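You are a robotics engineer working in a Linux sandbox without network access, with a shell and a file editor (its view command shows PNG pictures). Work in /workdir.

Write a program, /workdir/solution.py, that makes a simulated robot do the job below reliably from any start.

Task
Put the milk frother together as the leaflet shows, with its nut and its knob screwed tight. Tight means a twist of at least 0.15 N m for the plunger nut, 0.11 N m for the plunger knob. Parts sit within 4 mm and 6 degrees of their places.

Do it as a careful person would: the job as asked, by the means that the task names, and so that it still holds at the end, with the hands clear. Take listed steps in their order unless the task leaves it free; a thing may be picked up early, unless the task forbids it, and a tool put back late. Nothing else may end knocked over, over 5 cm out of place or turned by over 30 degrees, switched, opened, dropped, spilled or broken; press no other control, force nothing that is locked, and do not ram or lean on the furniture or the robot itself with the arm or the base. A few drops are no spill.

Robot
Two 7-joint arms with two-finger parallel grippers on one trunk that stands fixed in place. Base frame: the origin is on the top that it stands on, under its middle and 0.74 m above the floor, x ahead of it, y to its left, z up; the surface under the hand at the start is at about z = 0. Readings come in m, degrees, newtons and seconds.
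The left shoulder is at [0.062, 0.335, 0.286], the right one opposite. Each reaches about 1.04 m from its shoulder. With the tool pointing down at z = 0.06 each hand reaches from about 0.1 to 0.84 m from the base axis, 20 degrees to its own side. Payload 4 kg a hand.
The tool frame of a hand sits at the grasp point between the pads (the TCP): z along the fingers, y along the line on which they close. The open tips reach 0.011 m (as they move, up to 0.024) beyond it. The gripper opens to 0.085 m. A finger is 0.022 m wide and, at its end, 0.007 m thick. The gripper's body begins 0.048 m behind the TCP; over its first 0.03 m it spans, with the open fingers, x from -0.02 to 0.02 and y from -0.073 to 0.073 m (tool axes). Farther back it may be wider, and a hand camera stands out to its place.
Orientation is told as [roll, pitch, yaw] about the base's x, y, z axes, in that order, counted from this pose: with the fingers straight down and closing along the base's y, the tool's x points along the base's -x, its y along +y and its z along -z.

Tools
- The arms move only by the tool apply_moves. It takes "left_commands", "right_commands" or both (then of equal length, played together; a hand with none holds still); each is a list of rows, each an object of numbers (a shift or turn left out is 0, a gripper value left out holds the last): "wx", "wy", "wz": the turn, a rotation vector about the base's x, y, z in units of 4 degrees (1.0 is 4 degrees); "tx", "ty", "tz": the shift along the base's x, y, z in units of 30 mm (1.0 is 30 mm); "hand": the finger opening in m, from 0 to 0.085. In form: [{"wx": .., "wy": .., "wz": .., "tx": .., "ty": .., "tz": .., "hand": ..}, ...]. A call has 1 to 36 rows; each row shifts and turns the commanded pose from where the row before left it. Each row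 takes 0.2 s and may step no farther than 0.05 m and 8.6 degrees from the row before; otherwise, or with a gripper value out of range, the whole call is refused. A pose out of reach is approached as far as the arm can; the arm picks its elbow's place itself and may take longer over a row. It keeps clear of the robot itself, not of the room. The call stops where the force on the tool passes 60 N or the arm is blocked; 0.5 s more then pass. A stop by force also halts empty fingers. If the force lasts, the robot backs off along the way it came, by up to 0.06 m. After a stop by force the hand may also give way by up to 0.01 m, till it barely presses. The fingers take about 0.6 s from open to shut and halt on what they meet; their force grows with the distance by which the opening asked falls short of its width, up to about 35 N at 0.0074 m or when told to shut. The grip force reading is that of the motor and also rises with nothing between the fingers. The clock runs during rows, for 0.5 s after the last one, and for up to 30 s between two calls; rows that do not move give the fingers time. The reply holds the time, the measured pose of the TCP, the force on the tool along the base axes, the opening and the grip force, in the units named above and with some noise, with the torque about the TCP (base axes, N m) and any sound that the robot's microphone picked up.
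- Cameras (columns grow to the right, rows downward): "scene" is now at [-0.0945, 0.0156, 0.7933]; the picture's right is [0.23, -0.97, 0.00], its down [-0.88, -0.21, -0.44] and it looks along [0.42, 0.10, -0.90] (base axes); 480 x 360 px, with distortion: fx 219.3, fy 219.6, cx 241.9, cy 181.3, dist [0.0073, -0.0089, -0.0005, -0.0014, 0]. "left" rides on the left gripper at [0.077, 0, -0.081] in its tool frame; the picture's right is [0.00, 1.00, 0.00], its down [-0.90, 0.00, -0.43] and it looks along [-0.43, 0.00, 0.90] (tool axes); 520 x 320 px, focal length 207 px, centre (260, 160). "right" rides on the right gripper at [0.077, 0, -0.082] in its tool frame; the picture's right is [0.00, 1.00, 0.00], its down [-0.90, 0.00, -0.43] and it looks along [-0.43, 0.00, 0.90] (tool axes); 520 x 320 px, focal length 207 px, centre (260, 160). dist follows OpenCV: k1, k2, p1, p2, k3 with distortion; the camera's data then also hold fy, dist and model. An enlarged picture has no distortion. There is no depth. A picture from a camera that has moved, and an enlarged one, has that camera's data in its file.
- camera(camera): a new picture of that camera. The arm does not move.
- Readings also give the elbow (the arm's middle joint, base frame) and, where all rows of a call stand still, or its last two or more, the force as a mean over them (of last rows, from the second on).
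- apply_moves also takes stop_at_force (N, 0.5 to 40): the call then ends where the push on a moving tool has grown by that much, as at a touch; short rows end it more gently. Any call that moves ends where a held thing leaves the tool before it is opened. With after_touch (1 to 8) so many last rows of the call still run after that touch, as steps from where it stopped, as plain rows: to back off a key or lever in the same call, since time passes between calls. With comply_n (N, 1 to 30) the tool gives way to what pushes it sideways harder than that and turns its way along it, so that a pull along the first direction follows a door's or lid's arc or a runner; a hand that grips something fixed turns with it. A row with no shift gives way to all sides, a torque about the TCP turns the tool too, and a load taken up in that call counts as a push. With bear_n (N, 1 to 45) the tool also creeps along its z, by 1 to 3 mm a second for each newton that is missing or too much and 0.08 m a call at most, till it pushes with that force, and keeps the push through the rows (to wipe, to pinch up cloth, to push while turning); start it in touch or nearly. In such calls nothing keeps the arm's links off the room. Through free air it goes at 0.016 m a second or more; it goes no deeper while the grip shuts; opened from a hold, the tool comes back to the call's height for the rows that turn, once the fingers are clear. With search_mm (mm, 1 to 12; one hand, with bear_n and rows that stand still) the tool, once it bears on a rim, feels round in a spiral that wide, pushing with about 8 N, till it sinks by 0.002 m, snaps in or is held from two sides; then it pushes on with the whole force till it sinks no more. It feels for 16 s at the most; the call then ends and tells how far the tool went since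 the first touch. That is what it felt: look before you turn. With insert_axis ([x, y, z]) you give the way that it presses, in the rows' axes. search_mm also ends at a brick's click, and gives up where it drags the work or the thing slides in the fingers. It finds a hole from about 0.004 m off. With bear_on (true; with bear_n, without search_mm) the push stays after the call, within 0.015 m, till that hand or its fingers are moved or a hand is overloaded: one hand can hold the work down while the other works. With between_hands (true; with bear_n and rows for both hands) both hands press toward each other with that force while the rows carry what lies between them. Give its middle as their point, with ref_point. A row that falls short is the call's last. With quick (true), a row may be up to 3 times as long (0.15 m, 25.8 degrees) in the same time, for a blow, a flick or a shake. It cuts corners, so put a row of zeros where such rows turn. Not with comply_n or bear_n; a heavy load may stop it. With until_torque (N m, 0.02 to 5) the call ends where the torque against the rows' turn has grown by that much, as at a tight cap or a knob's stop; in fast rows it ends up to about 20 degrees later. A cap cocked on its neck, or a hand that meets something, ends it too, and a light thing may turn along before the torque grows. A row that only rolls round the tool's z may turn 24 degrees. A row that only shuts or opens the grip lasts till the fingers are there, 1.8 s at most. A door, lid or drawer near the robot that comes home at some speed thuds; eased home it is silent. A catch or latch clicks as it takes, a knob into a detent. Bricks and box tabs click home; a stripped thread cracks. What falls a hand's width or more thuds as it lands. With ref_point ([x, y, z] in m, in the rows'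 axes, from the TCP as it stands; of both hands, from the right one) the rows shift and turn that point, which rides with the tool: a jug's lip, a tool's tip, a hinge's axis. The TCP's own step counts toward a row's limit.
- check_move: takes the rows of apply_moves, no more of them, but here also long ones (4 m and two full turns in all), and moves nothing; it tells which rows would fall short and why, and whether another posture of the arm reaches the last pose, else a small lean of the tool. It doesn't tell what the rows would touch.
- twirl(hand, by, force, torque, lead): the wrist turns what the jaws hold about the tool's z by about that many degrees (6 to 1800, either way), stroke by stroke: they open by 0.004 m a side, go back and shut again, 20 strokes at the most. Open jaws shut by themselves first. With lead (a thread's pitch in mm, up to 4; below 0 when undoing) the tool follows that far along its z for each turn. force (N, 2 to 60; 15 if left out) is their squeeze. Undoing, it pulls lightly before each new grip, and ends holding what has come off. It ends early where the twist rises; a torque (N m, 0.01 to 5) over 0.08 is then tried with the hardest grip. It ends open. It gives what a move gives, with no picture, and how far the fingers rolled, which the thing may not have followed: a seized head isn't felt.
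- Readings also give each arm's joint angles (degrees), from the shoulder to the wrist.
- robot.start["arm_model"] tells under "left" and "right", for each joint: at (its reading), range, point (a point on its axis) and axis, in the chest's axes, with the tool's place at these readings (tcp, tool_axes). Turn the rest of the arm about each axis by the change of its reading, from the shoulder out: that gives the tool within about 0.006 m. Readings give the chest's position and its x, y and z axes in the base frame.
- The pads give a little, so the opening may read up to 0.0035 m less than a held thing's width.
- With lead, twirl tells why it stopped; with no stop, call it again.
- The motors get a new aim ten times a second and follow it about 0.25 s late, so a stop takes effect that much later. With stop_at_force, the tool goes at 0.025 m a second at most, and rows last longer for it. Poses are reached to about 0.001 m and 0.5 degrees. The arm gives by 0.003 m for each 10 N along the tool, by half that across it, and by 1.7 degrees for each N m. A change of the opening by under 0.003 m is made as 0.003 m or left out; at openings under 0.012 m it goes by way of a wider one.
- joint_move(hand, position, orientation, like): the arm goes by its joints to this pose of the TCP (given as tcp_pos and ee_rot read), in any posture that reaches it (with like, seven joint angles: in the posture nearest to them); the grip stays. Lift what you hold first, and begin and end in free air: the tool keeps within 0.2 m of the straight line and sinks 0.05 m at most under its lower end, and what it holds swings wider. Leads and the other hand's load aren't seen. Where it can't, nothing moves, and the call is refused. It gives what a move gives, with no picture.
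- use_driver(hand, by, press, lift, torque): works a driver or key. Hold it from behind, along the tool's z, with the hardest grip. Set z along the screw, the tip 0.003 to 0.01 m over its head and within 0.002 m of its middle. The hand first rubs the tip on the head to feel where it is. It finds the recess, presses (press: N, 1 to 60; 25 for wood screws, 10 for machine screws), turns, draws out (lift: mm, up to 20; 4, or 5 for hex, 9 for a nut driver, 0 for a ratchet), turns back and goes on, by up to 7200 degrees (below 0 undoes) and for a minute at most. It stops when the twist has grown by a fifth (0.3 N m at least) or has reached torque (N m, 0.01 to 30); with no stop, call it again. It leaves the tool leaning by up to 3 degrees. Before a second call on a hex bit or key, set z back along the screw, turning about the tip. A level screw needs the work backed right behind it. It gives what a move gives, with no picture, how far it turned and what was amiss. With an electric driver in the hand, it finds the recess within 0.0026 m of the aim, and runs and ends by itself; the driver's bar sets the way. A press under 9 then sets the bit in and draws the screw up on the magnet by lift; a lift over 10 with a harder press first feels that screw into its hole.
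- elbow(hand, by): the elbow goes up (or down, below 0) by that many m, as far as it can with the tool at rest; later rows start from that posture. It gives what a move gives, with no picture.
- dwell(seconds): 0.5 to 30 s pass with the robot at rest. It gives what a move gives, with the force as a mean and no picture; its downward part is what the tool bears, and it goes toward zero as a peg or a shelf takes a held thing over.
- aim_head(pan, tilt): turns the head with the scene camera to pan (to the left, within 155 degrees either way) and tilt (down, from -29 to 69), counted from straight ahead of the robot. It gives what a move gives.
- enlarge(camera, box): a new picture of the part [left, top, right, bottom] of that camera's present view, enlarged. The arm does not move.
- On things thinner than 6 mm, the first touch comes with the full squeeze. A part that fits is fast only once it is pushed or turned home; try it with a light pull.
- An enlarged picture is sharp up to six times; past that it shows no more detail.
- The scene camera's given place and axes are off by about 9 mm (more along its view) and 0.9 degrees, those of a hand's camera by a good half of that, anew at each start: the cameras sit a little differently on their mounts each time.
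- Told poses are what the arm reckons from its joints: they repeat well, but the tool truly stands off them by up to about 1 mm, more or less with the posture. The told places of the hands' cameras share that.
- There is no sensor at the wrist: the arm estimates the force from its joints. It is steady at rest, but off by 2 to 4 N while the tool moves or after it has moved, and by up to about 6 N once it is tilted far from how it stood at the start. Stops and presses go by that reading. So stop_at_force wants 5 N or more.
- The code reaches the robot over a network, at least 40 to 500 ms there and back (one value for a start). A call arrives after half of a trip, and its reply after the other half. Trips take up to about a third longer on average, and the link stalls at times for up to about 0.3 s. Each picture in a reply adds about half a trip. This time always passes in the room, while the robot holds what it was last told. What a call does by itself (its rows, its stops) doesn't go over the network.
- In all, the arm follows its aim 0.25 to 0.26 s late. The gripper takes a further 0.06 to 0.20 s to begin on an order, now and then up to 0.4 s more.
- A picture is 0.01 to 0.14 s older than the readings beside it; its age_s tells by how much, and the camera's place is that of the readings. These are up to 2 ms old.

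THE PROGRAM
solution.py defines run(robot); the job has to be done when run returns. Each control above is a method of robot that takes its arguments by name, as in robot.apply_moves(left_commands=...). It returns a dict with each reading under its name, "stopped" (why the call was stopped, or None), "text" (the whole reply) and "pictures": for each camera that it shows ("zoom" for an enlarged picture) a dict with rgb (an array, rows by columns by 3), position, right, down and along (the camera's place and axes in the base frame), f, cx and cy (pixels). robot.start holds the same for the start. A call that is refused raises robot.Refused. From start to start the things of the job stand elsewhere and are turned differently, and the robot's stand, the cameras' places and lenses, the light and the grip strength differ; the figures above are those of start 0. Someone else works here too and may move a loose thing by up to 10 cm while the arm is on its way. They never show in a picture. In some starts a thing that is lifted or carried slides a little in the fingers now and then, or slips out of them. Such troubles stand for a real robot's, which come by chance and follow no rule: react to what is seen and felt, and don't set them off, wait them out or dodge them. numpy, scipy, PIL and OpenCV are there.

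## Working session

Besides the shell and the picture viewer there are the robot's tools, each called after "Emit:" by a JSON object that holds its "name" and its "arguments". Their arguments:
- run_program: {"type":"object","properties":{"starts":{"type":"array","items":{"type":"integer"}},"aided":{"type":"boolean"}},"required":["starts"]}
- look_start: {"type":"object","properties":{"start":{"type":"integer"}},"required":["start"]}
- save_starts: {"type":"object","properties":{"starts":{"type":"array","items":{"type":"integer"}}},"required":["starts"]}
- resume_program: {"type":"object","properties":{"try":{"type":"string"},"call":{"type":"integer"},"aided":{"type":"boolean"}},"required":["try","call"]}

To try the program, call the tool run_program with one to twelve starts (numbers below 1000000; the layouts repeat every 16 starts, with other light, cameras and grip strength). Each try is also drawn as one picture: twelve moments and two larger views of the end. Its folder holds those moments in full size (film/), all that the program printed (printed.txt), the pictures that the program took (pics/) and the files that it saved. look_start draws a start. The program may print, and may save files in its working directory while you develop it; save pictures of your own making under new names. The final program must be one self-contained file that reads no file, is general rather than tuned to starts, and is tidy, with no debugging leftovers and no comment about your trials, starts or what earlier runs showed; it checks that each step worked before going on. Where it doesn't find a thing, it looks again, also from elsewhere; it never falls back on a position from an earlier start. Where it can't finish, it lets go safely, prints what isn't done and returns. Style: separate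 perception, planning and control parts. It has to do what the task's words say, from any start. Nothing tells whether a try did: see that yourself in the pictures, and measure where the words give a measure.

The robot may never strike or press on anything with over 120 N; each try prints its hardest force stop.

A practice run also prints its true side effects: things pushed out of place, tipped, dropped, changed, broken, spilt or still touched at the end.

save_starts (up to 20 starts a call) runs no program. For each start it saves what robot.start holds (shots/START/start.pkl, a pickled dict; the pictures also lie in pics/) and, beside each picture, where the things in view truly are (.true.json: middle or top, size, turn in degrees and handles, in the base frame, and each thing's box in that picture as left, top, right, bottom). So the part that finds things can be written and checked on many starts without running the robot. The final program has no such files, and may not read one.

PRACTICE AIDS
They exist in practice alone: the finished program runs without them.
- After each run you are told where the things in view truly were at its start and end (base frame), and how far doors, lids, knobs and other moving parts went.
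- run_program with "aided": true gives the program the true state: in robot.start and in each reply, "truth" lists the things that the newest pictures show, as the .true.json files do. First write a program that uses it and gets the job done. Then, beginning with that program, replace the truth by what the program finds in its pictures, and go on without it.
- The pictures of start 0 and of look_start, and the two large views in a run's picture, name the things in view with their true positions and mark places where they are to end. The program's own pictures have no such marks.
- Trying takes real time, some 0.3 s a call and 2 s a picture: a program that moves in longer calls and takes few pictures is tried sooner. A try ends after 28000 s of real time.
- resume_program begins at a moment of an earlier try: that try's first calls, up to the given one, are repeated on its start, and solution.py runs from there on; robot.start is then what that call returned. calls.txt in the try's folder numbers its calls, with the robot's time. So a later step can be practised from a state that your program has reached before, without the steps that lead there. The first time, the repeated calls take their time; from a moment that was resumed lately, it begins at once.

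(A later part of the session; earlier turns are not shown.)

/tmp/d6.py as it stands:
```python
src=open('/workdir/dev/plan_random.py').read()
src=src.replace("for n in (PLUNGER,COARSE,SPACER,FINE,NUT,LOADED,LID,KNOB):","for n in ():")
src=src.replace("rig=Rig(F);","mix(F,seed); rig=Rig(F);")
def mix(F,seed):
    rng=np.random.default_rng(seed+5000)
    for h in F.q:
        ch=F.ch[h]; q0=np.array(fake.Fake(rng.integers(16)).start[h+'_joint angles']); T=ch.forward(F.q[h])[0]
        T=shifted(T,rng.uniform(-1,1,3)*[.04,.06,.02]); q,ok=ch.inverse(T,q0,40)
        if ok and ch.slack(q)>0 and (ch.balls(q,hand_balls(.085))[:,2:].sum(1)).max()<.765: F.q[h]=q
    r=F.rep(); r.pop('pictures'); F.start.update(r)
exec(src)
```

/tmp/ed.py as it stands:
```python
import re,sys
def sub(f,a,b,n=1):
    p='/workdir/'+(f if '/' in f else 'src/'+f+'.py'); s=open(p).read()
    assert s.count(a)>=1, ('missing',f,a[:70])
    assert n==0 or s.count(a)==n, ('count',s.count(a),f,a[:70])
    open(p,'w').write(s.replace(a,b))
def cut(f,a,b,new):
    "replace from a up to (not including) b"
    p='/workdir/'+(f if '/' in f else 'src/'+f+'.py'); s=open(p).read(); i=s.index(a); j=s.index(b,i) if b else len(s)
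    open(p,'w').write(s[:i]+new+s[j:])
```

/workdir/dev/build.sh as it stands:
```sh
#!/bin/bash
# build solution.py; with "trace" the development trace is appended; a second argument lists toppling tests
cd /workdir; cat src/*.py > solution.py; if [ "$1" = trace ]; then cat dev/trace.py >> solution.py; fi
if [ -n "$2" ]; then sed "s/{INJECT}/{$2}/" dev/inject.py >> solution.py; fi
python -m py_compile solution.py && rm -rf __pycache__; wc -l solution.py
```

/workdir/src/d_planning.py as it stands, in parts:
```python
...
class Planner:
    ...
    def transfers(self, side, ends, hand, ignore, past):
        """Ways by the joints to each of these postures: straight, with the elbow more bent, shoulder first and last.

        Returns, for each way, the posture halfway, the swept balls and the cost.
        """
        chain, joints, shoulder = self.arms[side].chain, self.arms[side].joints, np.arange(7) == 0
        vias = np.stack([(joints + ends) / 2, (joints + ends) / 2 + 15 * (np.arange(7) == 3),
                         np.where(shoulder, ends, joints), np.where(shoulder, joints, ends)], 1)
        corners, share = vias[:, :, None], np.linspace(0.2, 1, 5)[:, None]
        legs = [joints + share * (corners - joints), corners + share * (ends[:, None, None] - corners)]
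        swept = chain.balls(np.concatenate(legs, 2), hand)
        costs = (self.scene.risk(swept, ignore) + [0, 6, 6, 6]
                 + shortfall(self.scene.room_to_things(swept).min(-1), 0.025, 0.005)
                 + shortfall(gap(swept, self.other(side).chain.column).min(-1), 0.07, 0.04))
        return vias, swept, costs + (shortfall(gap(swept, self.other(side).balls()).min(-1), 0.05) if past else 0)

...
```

```bash
cd /workdir; python3 - <<'EOF'
exec(open('/tmp/ed.py').read())
sub('d_planning','''        vias = np.stack([(joints + ends) / 2, (joints + ends) / 2 + 15 * (np.arange(7) == 3),
                         np.where(shoulder, ends, joints), np.where(shoulder, joints, ends)], 1)
''','''        halfway = [(joints + ends) / 2 + bend * (np.arange(7) == 3) for bend in (0, 15, 35)]
        vias = np.stack([*halfway, np.where(shoulder, ends, joints), np.where(shoulder, joints, ends)], 1)
''')
sub('d_planning','[0, 6, 6, 6]','[0, 6, 9, 6, 6]')
EOF
dev/build.sh trace; python3 /tmp/d6.py 84 11 75 | cut -c1-100; rm -rf /tmp/src_035; cp -r src /tmp/src_035; for r in 113 120; do echo $r; awk '/> screw_knob/{f=1} f' runs/034_start$r/trace.txt | grep -E "truth plunger knob|TROUBLE|lying|held|set_down|> take|stopped" | head -24| cut -c1-190; done
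```

```text
2364 solution.py
84 cal 18 | cal 10
11 cal 17 | cal 32
75 cal 22 | cal 54
113
 418  825.7               lying knob [ 185.3 -259.    -0. ] tilt 0.0 score 0.60 truth centre [0.186, -0.258, 0.013] yaw -11.0
 418  825.7         > take right knob [ 185.3 -259.    -0. ] tilt 0.0 array(3, 4, 4)
 419  830.5                   * truth plunger knob [0.098, -0.238, 0.013] -8.0 [0.03, 0.03, 0.026]
 421  834.5           TROUBLE the hand missed the knob
 421  834.5         TROUBLE the hand missed the knob
 421  834.5       TROUBLE the hand missed the knob
 421  834.5     TROUBLE the hand missed the knob
 430  849.6               lying knob [ 165.6 -274.4   17.3] tilt 52.4 score 0.15 truth centre [0.098, -0.238, 0.013] yaw -8.0
 430  849.6               lying knob [ 179.2 -234.9   16.2] tilt 45.9 score 0.13 truth centre [0.098, -0.238, 0.013] yaw -8.0
 430  849.6               lying knob [ 199. -256.   10.] tilt 0.0 score 0.06 truth centre [0.098, -0.238, 0.013] yaw -8.0
 439  864.5                 lying knob [ 408.7 -182.5   10. ] tilt 0.0 score 0.11 truth centre [0.098, -0.238, 0.013] yaw -8.0
 439  864.5                 lying knob [ 437.4 -160.8   30. ] tilt 114.5 score 0.29 truth centre [0.098, -0.238, 0.013] yaw -8.0
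 439  864.5                 lying knob [ 409.4 -185.4   10. ] tilt 0.0 score 0.10 truth centre [0.098, -0.238, 0.013] yaw -8.0
 444  875.0                 lying knob [126.1 281.7   0. ] tilt 0.0 score 0.00 truth centre [0.098, -0.238, 0.013] yaw -8.0
 449  882.5                 lying knob [238.5 260.9  22.1] tilt 77.7 score 0.14 truth centre [0.098, -0.238, 0.013] yaw -8.0
 449  882.5                 lying knob [240.2 257.5  12. ] tilt 78.4 score 0.23 truth centre [0.098, -0.238, 0.013] yaw -8.0
 449  882.5                 lying knob [239.7 255.4  22. ] tilt 78.3 score 0.22 truth centre [0.098, -0.238, 0.013] yaw -8.0
 457  905.9                 lying knob [ 210.5 -222.9   10. ] tilt 0.0 score 0.09 truth centre [0.098, -0.238, 0.013] yaw -8.0
 457  905.9                 lying knob [ 189.5 -213.7   16.3] tilt 45.0 score 0.14 truth centre [0.098, -0.238, 0.013] yaw -8.0
 457  905.9                 lying knob [ 211.2 -223.3   10. ] tilt 0.0 score 0.08 truth centre [0.098, -0.238, 0.013] yaw -8.0
 464  925.6                 lying knob [  97.5 -236.8    0. ] tilt 0.0 score 0.52 truth centre [0.098, -0.238, 0.013] yaw -8.0
 469  936.9               lying knob [  98.3 -238.3   -0. ] tilt 0.0 score 0.62 truth centre [0.098, -0.238, 0.013] yaw -8.0
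 469  936.9         > take right knob [  98.3 -238.3   -0. ] tilt 0.0 array(3, 4, 4)
 475  952.3                   * truth plunger knob [0.126, -0.19, 0.224] -9.0 [0.03, 0.03, 0.026]
120
 442  855.7               lying knob [ 218.3 -128.8    0.3] tilt 5.8 score 0.41 truth centre [0.219, -0.128, 0.013] yaw 50.0
 442  855.7         > take left knob [ 218.3 -128.8    0.3] tilt 5.8 array(3, 4, 4)
 448  871.4                   * truth plunger knob [0.221, -0.118, 0.224] 49.0 [0.03, 0.03, 0.026]
 449  871.4                 held knob [ 220.4 -119.5  210.7] tilt 5.5 in tool [ 1.4 -1.  28.8] tilt 179.8 moved [-0.8  0.5 -0.3] score 0.59 truth centre [0.221, -0.118, 0.224] yaw 49.0
 451  880.8                     * truth plunger knob [0.297, 0.197, 0.259] -26.0 [0.03, 0.03, 0.026]
 452  885.3                     * truth plunger knob [0.294, 0.199, 0.259] 124.0 [0.03, 0.03, 0.026]
 453  887.3                     * truth plunger knob [0.307, 0.097, 0.258] 124.0 [0.03, 0.03, 0.026]
 456  887.3                   held knob [306.7  98.  245.1] tilt 3.9 in tool [ 2.9  0.5 28.6] tilt 175.8 moved [0.1 2.1 0.1] score 0.73 truth centre [0.308, 0.097, 0.258] yaw 124.0
 456  887.3             TROUBLE the knob has moved in the fingers
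 456  887.3           TROUBLE the knob has moved in the fingers
 456  887.3         TROUBLE the knob has moved in the fingers
 456  887.3       TROUBLE the knob has moved in the fingers
 456  887.3     TROUBLE the knob has moved in the fingers
 457  891.1     > set_down
 458  897.2               * truth plunger knob [0.186, 0.021, 0.225] 8.0 [0.03, 0.03, 0.026]
 459  899.5               * truth plunger knob [0.185, 0.021, 0.063] 9.0 [0.03, 0.03, 0.026]
 460  902.0               * truth plunger knob [0.185, 0.022, 0.032] 9.0 [0.03, 0.03, 0.026]
 461  904.5               * truth plunger knob [0.185, 0.021, 0.023] 8.0 [0.03, 0.03, 0.026]
 461  904.5            ! stopped: stopped in row 8 (left hand): the force on the tool changed by as much as was asked; the commanded pose now lies on the row's line, as far along as the tool
 470  919.0               lying knob [184.8  21.5  10. ] tilt 0.0 score 0.68 truth centre [0.185, 0.021, 0.023] yaw 8.0
 470  919.0         > take left knob [184.8  21.5  10. ] tilt 0.0 array(3, 4, 4)
 476  934.0                   * truth plunger knob [0.184, 0.021, 0.225] 8.0 [0.03, 0.03, 0.026]
 477  934.0                 held knob [183.6  21.9 211.5] tilt 0.0 in tool [-0.7  0.1 28.1] tilt 179.9 moved [ 0.4  0.5 -0. ] score 0.65 truth centre [0.184, 0.021, 0.225] yaw 8.0
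 478  937.9                     * truth plunger knob [0.306, 0.203, 0.259] 23.0 [0.03, 0.03, 0.026]
```

Emit:
{"name": "run_program", "arguments": {"starts": [121,128,130,131,134,135,137,138,139,140,141,142], "aided": true}}

```text
start 121: the program ran to its end; ended at 1038 s after 563 calls; force stops 0; side effects: none; picture: runs/036_start121/film.png
truly, at the start (base frame, m): frother jug middle [0.324, 0.115, 0.063], turned -133.0 degrees; plunger middle [0.409, 0.17, 0.085], turned -9.0 degrees; coarse sieve middle [0.617, 0.272, 0.006], turned -42.0 degrees; fine sieve middle [0.482, 0.329, 0.012], turned -118.0 degrees; sieve spacer middle [0.302, -0.029, 0.006], turned -42.0 degrees; frother lid middle [0.254, 0.019, 0.024], turned -135.0 degrees; plunger nut middle [0.167, -0.056, 0.013], turned 132.0 degrees; plunger knob middle [0.216, 0.162, 0.023], turned 20.0 degrees; frother leaflet middle [0.505, -0.006, 0.133], turned -135.0 degrees; green board middle [0.315, 0.148, 0.005], turned -135.0 degrees
truly, at the end (base frame, m): frother jug middle [0.321, 0.116, 0.063], turned -143.0 degrees; plunger middle [0.308, 0.131, 0.089], turned 10.0 degrees; coarse sieve middle [0.308, 0.131, 0.023], turned -68.0 degrees; fine sieve middle [0.308, 0.132, 0.045], turned -96.0 degrees; sieve spacer middle [0.308, 0.132, 0.034], turned -20.0 degrees; frother lid middle [0.308, 0.131, 0.121], turned -130.0 degrees; plunger nut middle [0.308, 0.131, 0.058], turned 142.0 degrees; plunger knob middle [0.308, 0.131, 0.166], turned 162.0 degrees; green board middle [0.316, 0.149, 0.005], turned -135.0 degrees; frother leaflet middle [0.505, -0.006, 0.133], turned -135.0 degrees
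The frother is put together.
calls 563 time 1038.0 cpu 100 MB 387

start 128: the program ran to its end; ended at 1122 s after 585 calls; force stops 0; side effects: none; picture: runs/036_start128/film.png
truly, at the start (base frame, m): frother jug middle [0.329, 0.206, 0.063], turned -135.0 degrees; plunger middle [0.379, 0.293, 0.085], turned 24.0 degrees; coarse sieve middle [0.483, 0.313, 0.016], turned -135.0 degrees; fine sieve middle [0.393, 0.421, 0.016], turned -129.0 degrees; sieve spacer middle [0.528, 0.252, 0.008], turned -124.0 degrees; frother lid middle [0.182, 0.036, 0.024], turned 24.0 degrees; plunger nut middle [0.411, 0.156, 0.013], turned -89.0 degrees; plunger knob middle [0.078, 0.059, 0.013], turned -72.0 degrees; frother leaflet middle [0.523, 0.076, 0.133], turned -134.0 degrees; green board middle [0.315, 0.219, 0.005], turned -135.0 degrees
truly, at the end (base frame, m): frother jug middle [0.328, 0.207, 0.063], turned -138.0 degrees; plunger middle [0.315, 0.222, 0.089], turned -128.0 degrees; coarse sieve middle [0.315, 0.222, 0.023], turned 78.0 degrees; fine sieve middle [0.315, 0.222, 0.045], turned 30.0 degrees; sieve spacer middle [0.315, 0.222, 0.034], turned 22.0 degrees; frother lid middle [0.314, 0.221, 0.121], turned 51.0 degrees; plunger nut middle [0.315, 0.222, 0.058], turned 159.0 degrees; plunger knob middle [0.315, 0.222, 0.166], turned -162.0 degrees; green board middle [0.315, 0.219, 0.005], turned -135.0 degrees; frother leaflet middle [0.523, 0.076, 0.133], turned -134.0 degrees
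Trying to screw the nut tight: the left arm was stopped: stopped in row 5 (left hand): the held thing left the tool; the commanded pose is now the measured one
The frother is put together.
calls 585 time 1121.9 cpu 120 MB 404

start 130: the program ran to its end; ended at 1151 s after 630 calls; force stops 0; side effects: none; picture: runs/036_start130/film.png
truly, at the start (base frame, m): frother jug middle [0.304, 0.152, 0.063], turned -150.0 degrees; plunger middle [0.416, 0.194, 0.085], turned 49.0 degrees; coarse sieve middle [0.483, 0.243, 0.016], turned -135.0 degrees; fine sieve middle [0.42, 0.373, 0.015], turned 53.0 degrees; sieve spacer middle [0.346, 0.228, 0.016], turned -67.0 degrees; frother lid middle [0.2, -0.033, 0.024], turned 63.0 degrees; plunger nut middle [0.378, 0.272, 0.017], turned -89.0 degrees; plunger knob middle [0.115, 0.058, 0.023], turned -8.0 degrees; frother leaflet middle [0.511, -0.008, 0.133], turned -136.0 degrees; green board middle [0.315, 0.148, 0.005], turned -135.0 degrees
truly, at the end (base frame, m): frother jug middle [0.299, 0.156, 0.063], turned -160.0 degrees; plunger middle [0.291, 0.173, 0.089], turned 110.0 degrees; coarse sieve middle [0.29, 0.174, 0.023], turned -141.0 degrees; fine sieve middle [0.29, 0.174, 0.045], turned 40.0 degrees; sieve spacer middle [0.29, 0.174, 0.034], turned -42.0 degrees; frother lid middle [0.292, 0.174, 0.121], turned 55.0 degrees; plunger nut middle [0.291, 0.173, 0.058], turned -91.0 degrees; plunger knob middle [0.291, 0.173, 0.166], turned 168.0 degrees; green board middle [0.316, 0.149, 0.005], turned -135.0 degrees; frother leaflet middle [0.511, -0.008, 0.133], turned -136.0 degrees
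Trying to put the coarse sieve on the rod: the left arm was stopped: stopped in row 4 (left hand): the held thing left the tool; the commanded pose is now the measured one
Trying to put the fine sieve on the rod: the hand missed the fine sieve
Trying to put the fine sieve on the rod: the left arm was stopped: stopped in row 11 (left hand): the held thing left the tool; the commanded pose is now the measured one
Trying to put the lid on: the left arm was stopped: stopped in row 5 (left hand): the held thing left the tool; the commanded pose is now the measured one
Trying to put the lid on: the hand missed the lid
The frother is put together.
calls 630 time 1150.8 cpu 126 MB 442

start 131: the program ran to its end; ended at 1281 s after 648 calls; force stops 0; side effects: none; picture: runs/036_start131/film.png
truly, at the start (base frame, m): frother jug middle [0.308, 0.12, 0.063], turned 43.0 degrees; plunger middle [0.406, 0.19, 0.085], turned -132.0 degrees; coarse sieve middle [0.465, 0.257, 0.016], turned -132.0 degrees; fine sieve middle [0.165, 0.107, 0.016], turned -105.0 degrees; sieve spacer middle [0.341, 0.215, 0.016], turned -146.0 degrees; frother lid middle [0.176, -0.063, 0.02], turned 15.0 degrees; plunger nut middle [0.225, 0.171, 0.017], turned -79.0 degrees; plunger knob middle [0.248, 0.051, 0.023], turned 113.0 degrees; frother leaflet middle [0.509, 0.004, 0.133], turned -131.0 degrees; green board middle [0.304, 0.153, 0.005], turned -132.0 degrees
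truly, at the end (base frame, m): frother jug middle [0.308, 0.127, 0.063], turned 28.0 degrees; plunger middle [0.316, 0.111, 0.089], turned -90.0 degrees; coarse sieve middle [0.316, 0.111, 0.023], turned -161.0 degrees; sieve spacer middle [0.315, 0.111, 0.034], turned 177.0 degrees; frother lid middle [0.316, 0.111, 0.121], turned 29.0 degrees; plunger nut middle [0.316, 0.111, 0.058], turned -118.0 degrees; plunger knob middle [0.316, 0.111, 0.166], turned -113.0 degrees; green board middle [0.304, 0.154, 0.005], turned -132.0 degrees; frother leaflet middle [0.509, 0.004, 0.133], turned -131.0 degrees
Trying to put the plunger into the jug: the right arm was stopped: stopped in row 5 (right hand): the held thing left the tool; the commanded pose is now the measured one
Trying to put the plunger into the jug: the right arm was stopped: stopped in row 12 (right hand): the held thing left the tool; the commanded pose is now the measured one
Trying to put the coarse sieve on the rod: the hand missed the coarse sieve
Trying to put the plunger back into the jug: the left arm was stopped: stopped in row 5 (left hand): the held thing left the tool; the commanded pose is now the measured one
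Trying to put the plunger back into the jug: the left arm was stopped: stopped in row 7 (left hand): the held thing left the tool; the commanded pose is now the measured one
The frother is put together.
calls 648 time 1281.2 cpu 129 MB 411

start 134: the program ran to its end; ended at 1215 s after 570 calls; force stops 0; side effects: none; picture: runs/036_start134/film.png
truly, at the start (base frame, m): frother jug middle [0.271, 0.176, 0.063], turned -77.0 degrees; plunger middle [0.32, 0.273, 0.085], turned -90.0 degrees; coarse sieve middle [0.354, 0.382, 0.016], turned 93.0 degrees; fine sieve middle [0.185, 0.39, 0.016], turned -14.0 degrees; sieve spacer middle [0.236, 0.466, 0.006], turned -40.0 degrees; frother lid middle [0.316, 0.043, 0.024], turned -90.0 degrees; plunger nut middle [0.241, 0.009, 0.017], turned -153.0 degrees; plunger knob middle [0.194, -0.094, 0.013], turned -97.0 degrees; frother leaflet middle [0.515, 0.189, 0.133], turned -91.0 degrees; green board middle [0.268, 0.178, 0.005], turned -90.0 degrees
truly, at the end (base frame, m): frother jug middle [0.273, 0.171, 0.063], turned -82.0 degrees; plunger middle [0.255, 0.168, 0.089], turned 134.0 degrees; coarse sieve middle [0.255, 0.168, 0.023], turned -79.0 degrees; frother lid middle [0.254, 0.168, 0.121], turned -74.0 degrees; plunger knob middle [0.255, 0.168, 0.166], turned -38.0 degrees; green board middle [0.268, 0.178, 0.005], turned -90.0 degrees; frother leaflet middle [0.515, 0.189, 0.133], turned -91.0 degrees
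Trying to screw the nut tight: the right arm was stopped: stopped in row 9 (right hand): the held thing left the tool; the commanded pose is now the measured one
Trying to screw the nut tight: the right arm was stopped: stopped in row 12 (right hand): the held thing left the tool; the commanded pose is now the measured one
Trying to screw the knob on tight: the hand missed the knob
The frother is put together.
calls 570 time 1214.9 cpu 110 MB 400

start 135: the program ran to its end; ended at 1170 s after 606 calls; force stops 0; side effects: none; picture: runs/036_start135/film.png
truly, at the start (base frame, m): frother jug middle [0.223, 0.015, 0.063], turned -70.0 degrees; plunger middle [0.27, 0.123, 0.085], turned -90.0 degrees; coarse sieve middle [0.27, 0.213, 0.016], turned -90.0 degrees; fine sieve middle [0.151, 0.26, 0.015], turned 77.0 degrees; frother lid middle [0.252, -0.185, 0.024], turned 34.0 degrees; plunger nut middle [0.198, -0.075, 0.017], turned 85.0 degrees; plunger knob middle [0.134, -0.169, 0.023], turned 83.0 degrees; frother leaflet middle [0.486, 0.051, 0.133], turned -87.0 degrees; green board middle [0.218, 0.028, 0.005], turned -90.0 degrees
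truly, at the end (base frame, m): frother jug middle [0.229, 0.011, 0.063], turned -81.0 degrees; plunger middle [0.211, 0.008, 0.089], turned -132.0 degrees; coarse sieve middle [0.211, 0.008, 0.023], turned -102.0 degrees; frother lid middle [0.211, 0.008, 0.121], turned 8.0 degrees; plunger knob middle [0.211, 0.008, 0.166], turned 177.0 degrees; green board middle [0.218, 0.028, 0.005], turned -90.0 degrees; frother leaflet middle [0.486, 0.051, 0.133], turned -87.0 degrees
Trying to put the fine sieve on the rod: the left arm was stopped: stopped in row 1 (left hand): the held thing left the tool; the commanded pose is now the measured one
Trying to put the fine sieve on the rod: the left arm was stopped: stopped (left hand): the held thing left the tool; the commanded pose is now the measured one
The frother is put together.
calls 606 time 1169.8 cpu 102 MB 403

start 137: the program ran to its end; ended at 1280 s after 547 calls; force stops 0; side effects: none; picture: runs/036_start137/film.png
truly, at the start (base frame, m): frother jug middle [0.324, 0.115, 0.063], turned -133.0 degrees; plunger middle [0.409, 0.17, 0.085], turned -9.0 degrees; coarse sieve middle [0.617, 0.272, 0.006], turned -42.0 degrees; fine sieve middle [0.482, 0.329, 0.012], turned -118.0 degrees; sieve spacer middle [0.302, -0.029, 0.006], turned -42.0 degrees; frother lid middle [0.254, 0.019, 0.024], turned -135.0 degrees; plunger nut middle [0.167, -0.056, 0.013], turned 132.0 degrees; plunger knob middle [0.216, 0.162, 0.023], turned 20.0 degrees; frother leaflet middle [0.505, -0.006, 0.133], turned -135.0 degrees; green board middle [0.315, 0.148, 0.005], turned -135.0 degrees
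truly, at the end (base frame, m): frother jug middle [0.327, 0.113, 0.063], turned -143.0 degrees; plunger middle [0.314, 0.129, 0.089], turned 31.0 degrees; coarse sieve middle [0.314, 0.128, 0.023], turned 19.0 degrees; fine sieve middle [0.314, 0.128, 0.045], turned -142.0 degrees; sieve spacer middle [0.314, 0.129, 0.034], turned 17.0 degrees; frother lid middle [0.315, 0.128, 0.121], turned -158.0 degrees; plunger knob middle [0.314, 0.129, 0.166], turned -172.0 degrees; green board middle [0.316, 0.149, 0.005], turned -135.0 degrees; frother leaflet middle [0.505, -0.006, 0.133], turned -135.0 degrees
The frother is put together.
calls 547 time 1280.1 cpu 111 MB 381

start 138: the program ran to its end; ended at 963 s after 520 calls; force stops 0; side effects: none; picture: runs/036_start138/film.png
truly, at the start (base frame, m): frother jug middle [0.303, 0.175, 0.063], turned 85.0 degrees; plunger middle [0.419, 0.25, 0.085], turned -135.0 degrees; coarse sieve middle [0.483, 0.313, 0.016], turned -135.0 degrees; fine sieve middle [0.409, 0.387, 0.016], turned -135.0 degrees; sieve spacer middle [0.578, 0.41, 0.006], turned -152.0 degrees; frother lid middle [0.178, 0.013, 0.021], turned 38.0 degrees; plunger nut middle [0.077, 0.062, 0.007], turned 102.0 degrees; plunger knob middle [0.129, 0.124, 0.023], turned 31.0 degrees; frother leaflet middle [0.536, 0.042, 0.133], turned -131.0 degrees; green board middle [0.315, 0.219, 0.005], turned -135.0 degrees
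truly, at the end (base frame, m): frother jug middle [0.308, 0.19, 0.063], turned 65.0 degrees; plunger middle [0.325, 0.183, 0.089], turned -114.0 degrees; coarse sieve middle [0.325, 0.183, 0.023], turned -136.0 degrees; fine sieve middle [0.325, 0.183, 0.045], turned -168.0 degrees; sieve spacer middle [0.325, 0.183, 0.034], turned -151.0 degrees; frother lid middle [0.325, 0.183, 0.121], turned 127.0 degrees; plunger knob middle [0.325, 0.183, 0.166], turned 133.0 degrees; green board middle [0.316, 0.22, 0.005], turned -135.0 degrees; frother leaflet middle [0.536, 0.042, 0.133], turned -131.0 degrees
The frother is put together.
calls 520 time 962.9 cpu 79 MB 384

start 139: the program ran to its end; ended at 1216 s after 679 calls; force stops 0; side effects: none; picture: runs/036_start139/film.png
truly, at the start (base frame, m): frother jug middle [0.259, 0.206, 0.063], turned 23.0 degrees; plunger middle [0.32, 0.323, 0.085], turned -90.0 degrees; coarse sieve middle [0.32, 0.413, 0.016], turned -90.0 degrees; fine sieve middle [0.211, 0.384, 0.016], turned -177.0 degrees; sieve spacer middle [0.39, 0.404, 0.006], turned 21.0 degrees; frother lid middle [0.328, 0.046, 0.024], turned 167.0 degrees; plunger nut middle [0.237, -0.01, 0.013], turned -91.0 degrees; plunger knob middle [0.211, 0.06, 0.023], turned 9.0 degrees; frother leaflet middle [0.533, 0.264, 0.133], turned -86.0 degrees; green board middle [0.268, 0.228, 0.005], turned -90.0 degrees
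truly, at the end (base frame, m): frother jug middle [0.244, 0.261, 0.063], turned 0.0 degrees; plunger middle [0.245, 0.243, 0.089], turned -133.0 degrees; coarse sieve middle [0.244, 0.244, 0.023], turned 46.0 degrees; fine sieve middle [0.244, 0.244, 0.045], turned -39.0 degrees; sieve spacer middle [0.244, 0.244, 0.034], turned -143.0 degrees; frother lid middle [0.245, 0.243, 0.121], turned 170.0 degrees; plunger nut middle [0.245, 0.243, 0.058], turned -80.0 degrees; plunger knob middle [0.245, 0.243, 0.166], turned -132.0 degrees; green board middle [0.269, 0.228, 0.005], turned -90.0 degrees; frother leaflet middle [0.533, 0.264, 0.133], turned -86.0 degrees
Trying to put the spacer on the rod: something is in the way to the spacer
Trying to put the spacer on the rod: something is in the way to the spacer
Trying to put the spacer on the rod: something is in the way to the spacer
Trying to put the spacer on the rod: something is in the way to the spacer
Trying to put the spacer on the rod: the hand missed the spacer
Trying to screw the knob on tight: the right hand found nothing firm to press on
The frother is put together.
calls 679 time 1215.7 cpu 97 MB 400

start 140: the program ran to its end; ended at 1043 s after 560 calls; force stops 0; side effects: none; picture: runs/036_start140/film.png
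truly, at the start (base frame, m): frother jug middle [0.336, 0.129, 0.063], turned -135.0 degrees; plunger middle [0.419, 0.179, 0.085], turned -135.0 degrees; coarse sieve middle [0.483, 0.243, 0.016], turned -135.0 degrees; fine sieve middle [0.433, 0.367, 0.014], turned -16.0 degrees; sieve spacer middle [0.205, 0.098, 0.016], turned -158.0 degrees; frother lid middle [0.275, 0.011, 0.024], turned 30.0 degrees; plunger nut middle [0.294, 0.236, 0.017], turned -144.0 degrees; plunger knob middle [0.134, -0.095, 0.013], turned -11.0 degrees; frother leaflet middle [0.513, 0.003, 0.133], turned -134.0 degrees; green board middle [0.315, 0.148, 0.005], turned -135.0 degrees
truly, at the end (base frame, m): frother jug middle [0.337, 0.125, 0.063], turned -142.0 degrees; plunger middle [0.326, 0.14, 0.089], turned 172.0 degrees; coarse sieve middle [0.327, 0.14, 0.023], turned 127.0 degrees; fine sieve middle [0.326, 0.14, 0.045], turned -170.0 degrees; frother lid middle [0.325, 0.139, 0.121], turned 9.0 degrees; plunger nut middle [0.326, 0.14, 0.058], turned 122.0 degrees; plunger knob middle [0.326, 0.14, 0.166], turned -118.0 degrees; green board middle [0.316, 0.148, 0.005], turned -135.0 degrees; frother leaflet middle [0.513, 0.003, 0.133], turned -134.0 degrees
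The frother is put together.
calls 560 time 1043.3 cpu 113 MB 396

start 141: the program ran to its end; ended at 1076 s after 576 calls; force stops 0; side effects: none; picture: runs/036_start141/film.png
truly, at the start (base frame, m): frother jug middle [0.287, 0.178, 0.063], turned -90.0 degrees; plunger middle [0.32, 0.273, 0.085], turned -90.0 degrees; coarse sieve middle [0.35, 0.365, 0.016], turned -59.0 degrees; fine sieve middle [0.22, 0.334, 0.016], turned 180.0 degrees; sieve spacer middle [0.189, 0.269, 0.016], turned 141.0 degrees; frother lid middle [0.296, 0.066, 0.024], turned -73.0 degrees; plunger nut middle [0.222, -0.017, 0.017], turned 88.0 degrees; plunger knob middle [0.433, 0.071, 0.014], turned 48.0 degrees; frother leaflet middle [0.532, 0.197, 0.133], turned -85.0 degrees; green board middle [0.268, 0.178, 0.005], turned -90.0 degrees
truly, at the end (base frame, m): frother jug middle [0.29, 0.175, 0.063], turned -99.0 degrees; plunger middle [0.271, 0.179, 0.089], turned -25.0 degrees; coarse sieve middle [0.27, 0.179, 0.023], turned 51.0 degrees; fine sieve middle [0.271, 0.179, 0.045], turned -35.0 degrees; frother lid middle [0.271, 0.179, 0.121], turned -65.0 degrees; plunger knob middle [0.271, 0.179, 0.166], turned -97.0 degrees; green board middle [0.268, 0.178, 0.005], turned -90.0 degrees; frother leaflet middle [0.532, 0.197, 0.133], turned -85.0 degrees
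Trying to put the nut on the rod: the right arm was stopped: stopped in row 7 (right hand): the held thing left the tool; the commanded pose is now the measured one
Trying to put the nut on the rod: the right arm was stopped: stopped in row 5 (right hand): the held thing left the tool; the commanded pose is now the measured one
The frother is put together.
calls 576 time 1076.1 cpu 105 MB 409

start 142: the program ran to its end; ended at 980 s after 529 calls; force stops 0; side effects: none; picture: runs/036_start142/film.png
truly, at the start (base frame, m): frother jug middle [0.32, 0.142, 0.063], turned 169.0 degrees; plunger middle [0.425, 0.258, 0.085], turned -35.0 degrees; coarse sieve middle [0.488, 0.368, 0.006], turned -140.0 degrees; fine sieve middle [0.336, 0.289, 0.016], turned 71.0 degrees; frother lid middle [0.244, 0.015, 0.024], turned -126.0 degrees; plunger nut middle [0.212, -0.067, 0.017], turned -168.0 degrees; plunger knob middle [0.156, 0.04, 0.023], turned 50.0 degrees; frother leaflet middle [0.515, -0.016, 0.133], turned -143.0 degrees; green board middle [0.284, 0.153, 0.005], turned -126.0 degrees
truly, at the end (base frame, m): frother jug middle [0.319, 0.143, 0.063], turned 166.0 degrees; plunger middle [0.325, 0.162, 0.089], turned -57.0 degrees; coarse sieve middle [0.325, 0.162, 0.023], turned 177.0 degrees; fine sieve middle [0.324, 0.162, 0.045], turned 55.0 degrees; frother lid middle [0.324, 0.162, 0.121], turned -160.0 degrees; plunger nut middle [0.325, 0.162, 0.058], turned -166.0 degrees; plunger knob middle [0.325, 0.162, 0.166], turned -138.0 degrees; green board middle [0.285, 0.153, 0.005], turned -126.0 degrees; frother leaflet middle [0.515, -0.016, 0.133], turned -143.0 degrees
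The frother is put together.
calls 529 time 979.5 cpu 77 MB 400
```

```bash
cd /workdir && ls runs | tail -20 && python3 dev/tight.py '036*' && wc -l src/*
```

```text
034_start116
034_start117
034_start120
034_start121
034_start124
034_start127
034_start70
034_start75
036_start121
036_start128
036_start130
036_start131
036_start134
036_start135
036_start137
036_start138
036_start139
036_start140
036_start141
036_start142
036_start121 grip 20.4 nut rel 42 plunger 56 F 21 z -0.031  0/0 -1/-1 20/3 32/8 39/25 40/42 42/56 | knob rel 16 plunger 26 F 22 z 0.077  0/0 16/26
036_start128 grip 33.5 nut rel 38 plunger 64 F 25 z -0.031  0/0 -3/0 21/0 32/14 36/34 37/42 38/64 | knob rel 14 plunger 24 F 22 z 0.077  0/0 14/24
036_start130 grip 22.7 nut rel 42 plunger 45 F 24 z -0.031  0/0 2/-3 24/0 36/12 41/31 42/45 | knob rel 16 plunger 25 F 24 z 0.077  0/0 16/25
036_start131 grip 26.6 nut rel 41 plunger 61 F 22 z -0.031  0/0 1/-1 23/-1 35/10 38/28 39/39 41/61 | knob rel 15 plunger 19 F 22 z 0.077  0/0 15/19
036_start134 grip 25.5 nut rel 39 plunger 53 F 26 z -0.031  0/0 -1/0 21/0 34/6 38/25 38/33 39/53 | knob rel 15 plunger 15 F 24 z 0.077  0/0 15/15
036_start135 grip 27.7 nut rel 43 plunger 43 F 24 z -0.031  0/0 4/-1 28/-1 35/2 40/22 43/43 | knob rel 16 plunger 48 F 25 z 0.077  0/0 16/22 16/48
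036_start137 grip 22.6 nut rel 39 plunger 50 F 23 z -0.031  0/0 0/-1 25/-1 34/15 39/34 39/50 | knob rel 16 plunger 18 F 24 z 0.077  0/0 16/18
036_start138 grip 31.4 nut rel 40 plunger 43 F 24 z -0.031  0/0 1/-2 23/1 36/13 39/30 40/43 | knob rel 15 plunger 22 F 22 z 0.077  0/0 15/22
036_start139 grip 33.6 nut rel 41 plunger 67 F 24 z -0.031  0/0 25/0 37/13 37/23 40/44 41/67 | knob rel 0 plunger 0 F 25 z 0.077  0/0 | knob rel 15 plunger 20 F 23 z 0.077  0/0 15/20
036_start140 grip 28.4 nut rel 38 plunger 54 F 24 z -0.031  0/0 0/-1 25/-1 36/12 36/35 38/54 | knob rel 14 plunger 18 F 24 z 0.077  0/0 14/18
036_start141 grip 41.3 nut rel 38 plunger 53 F 23 z -0.031  0/0 2/0 25/2 34/18 34/33 38/53 | knob rel 15 plunger 30 F 23 z 0.077  0/0 15/30
036_start142 grip 24.9 nut rel 43 plunger 54 F 23 z -0.031  0/0 1/-1 23/2 33/8 41/25 40/37 43/54 | knob rel 17 plunger 23 F 24 z 0.077  0/0 17/23
   149 src/a_geometry.py
   102 src/b_parts.py
   204 src/c1_find.py
   112 src/c2_fit.py
    58 src/c3_jug.py
    95 src/c4_places.py
   485 src/d_planning.py
   253 src/e_control.py
   310 src/f_lookout.py
   388 src/g_job.py
  2156 total
```

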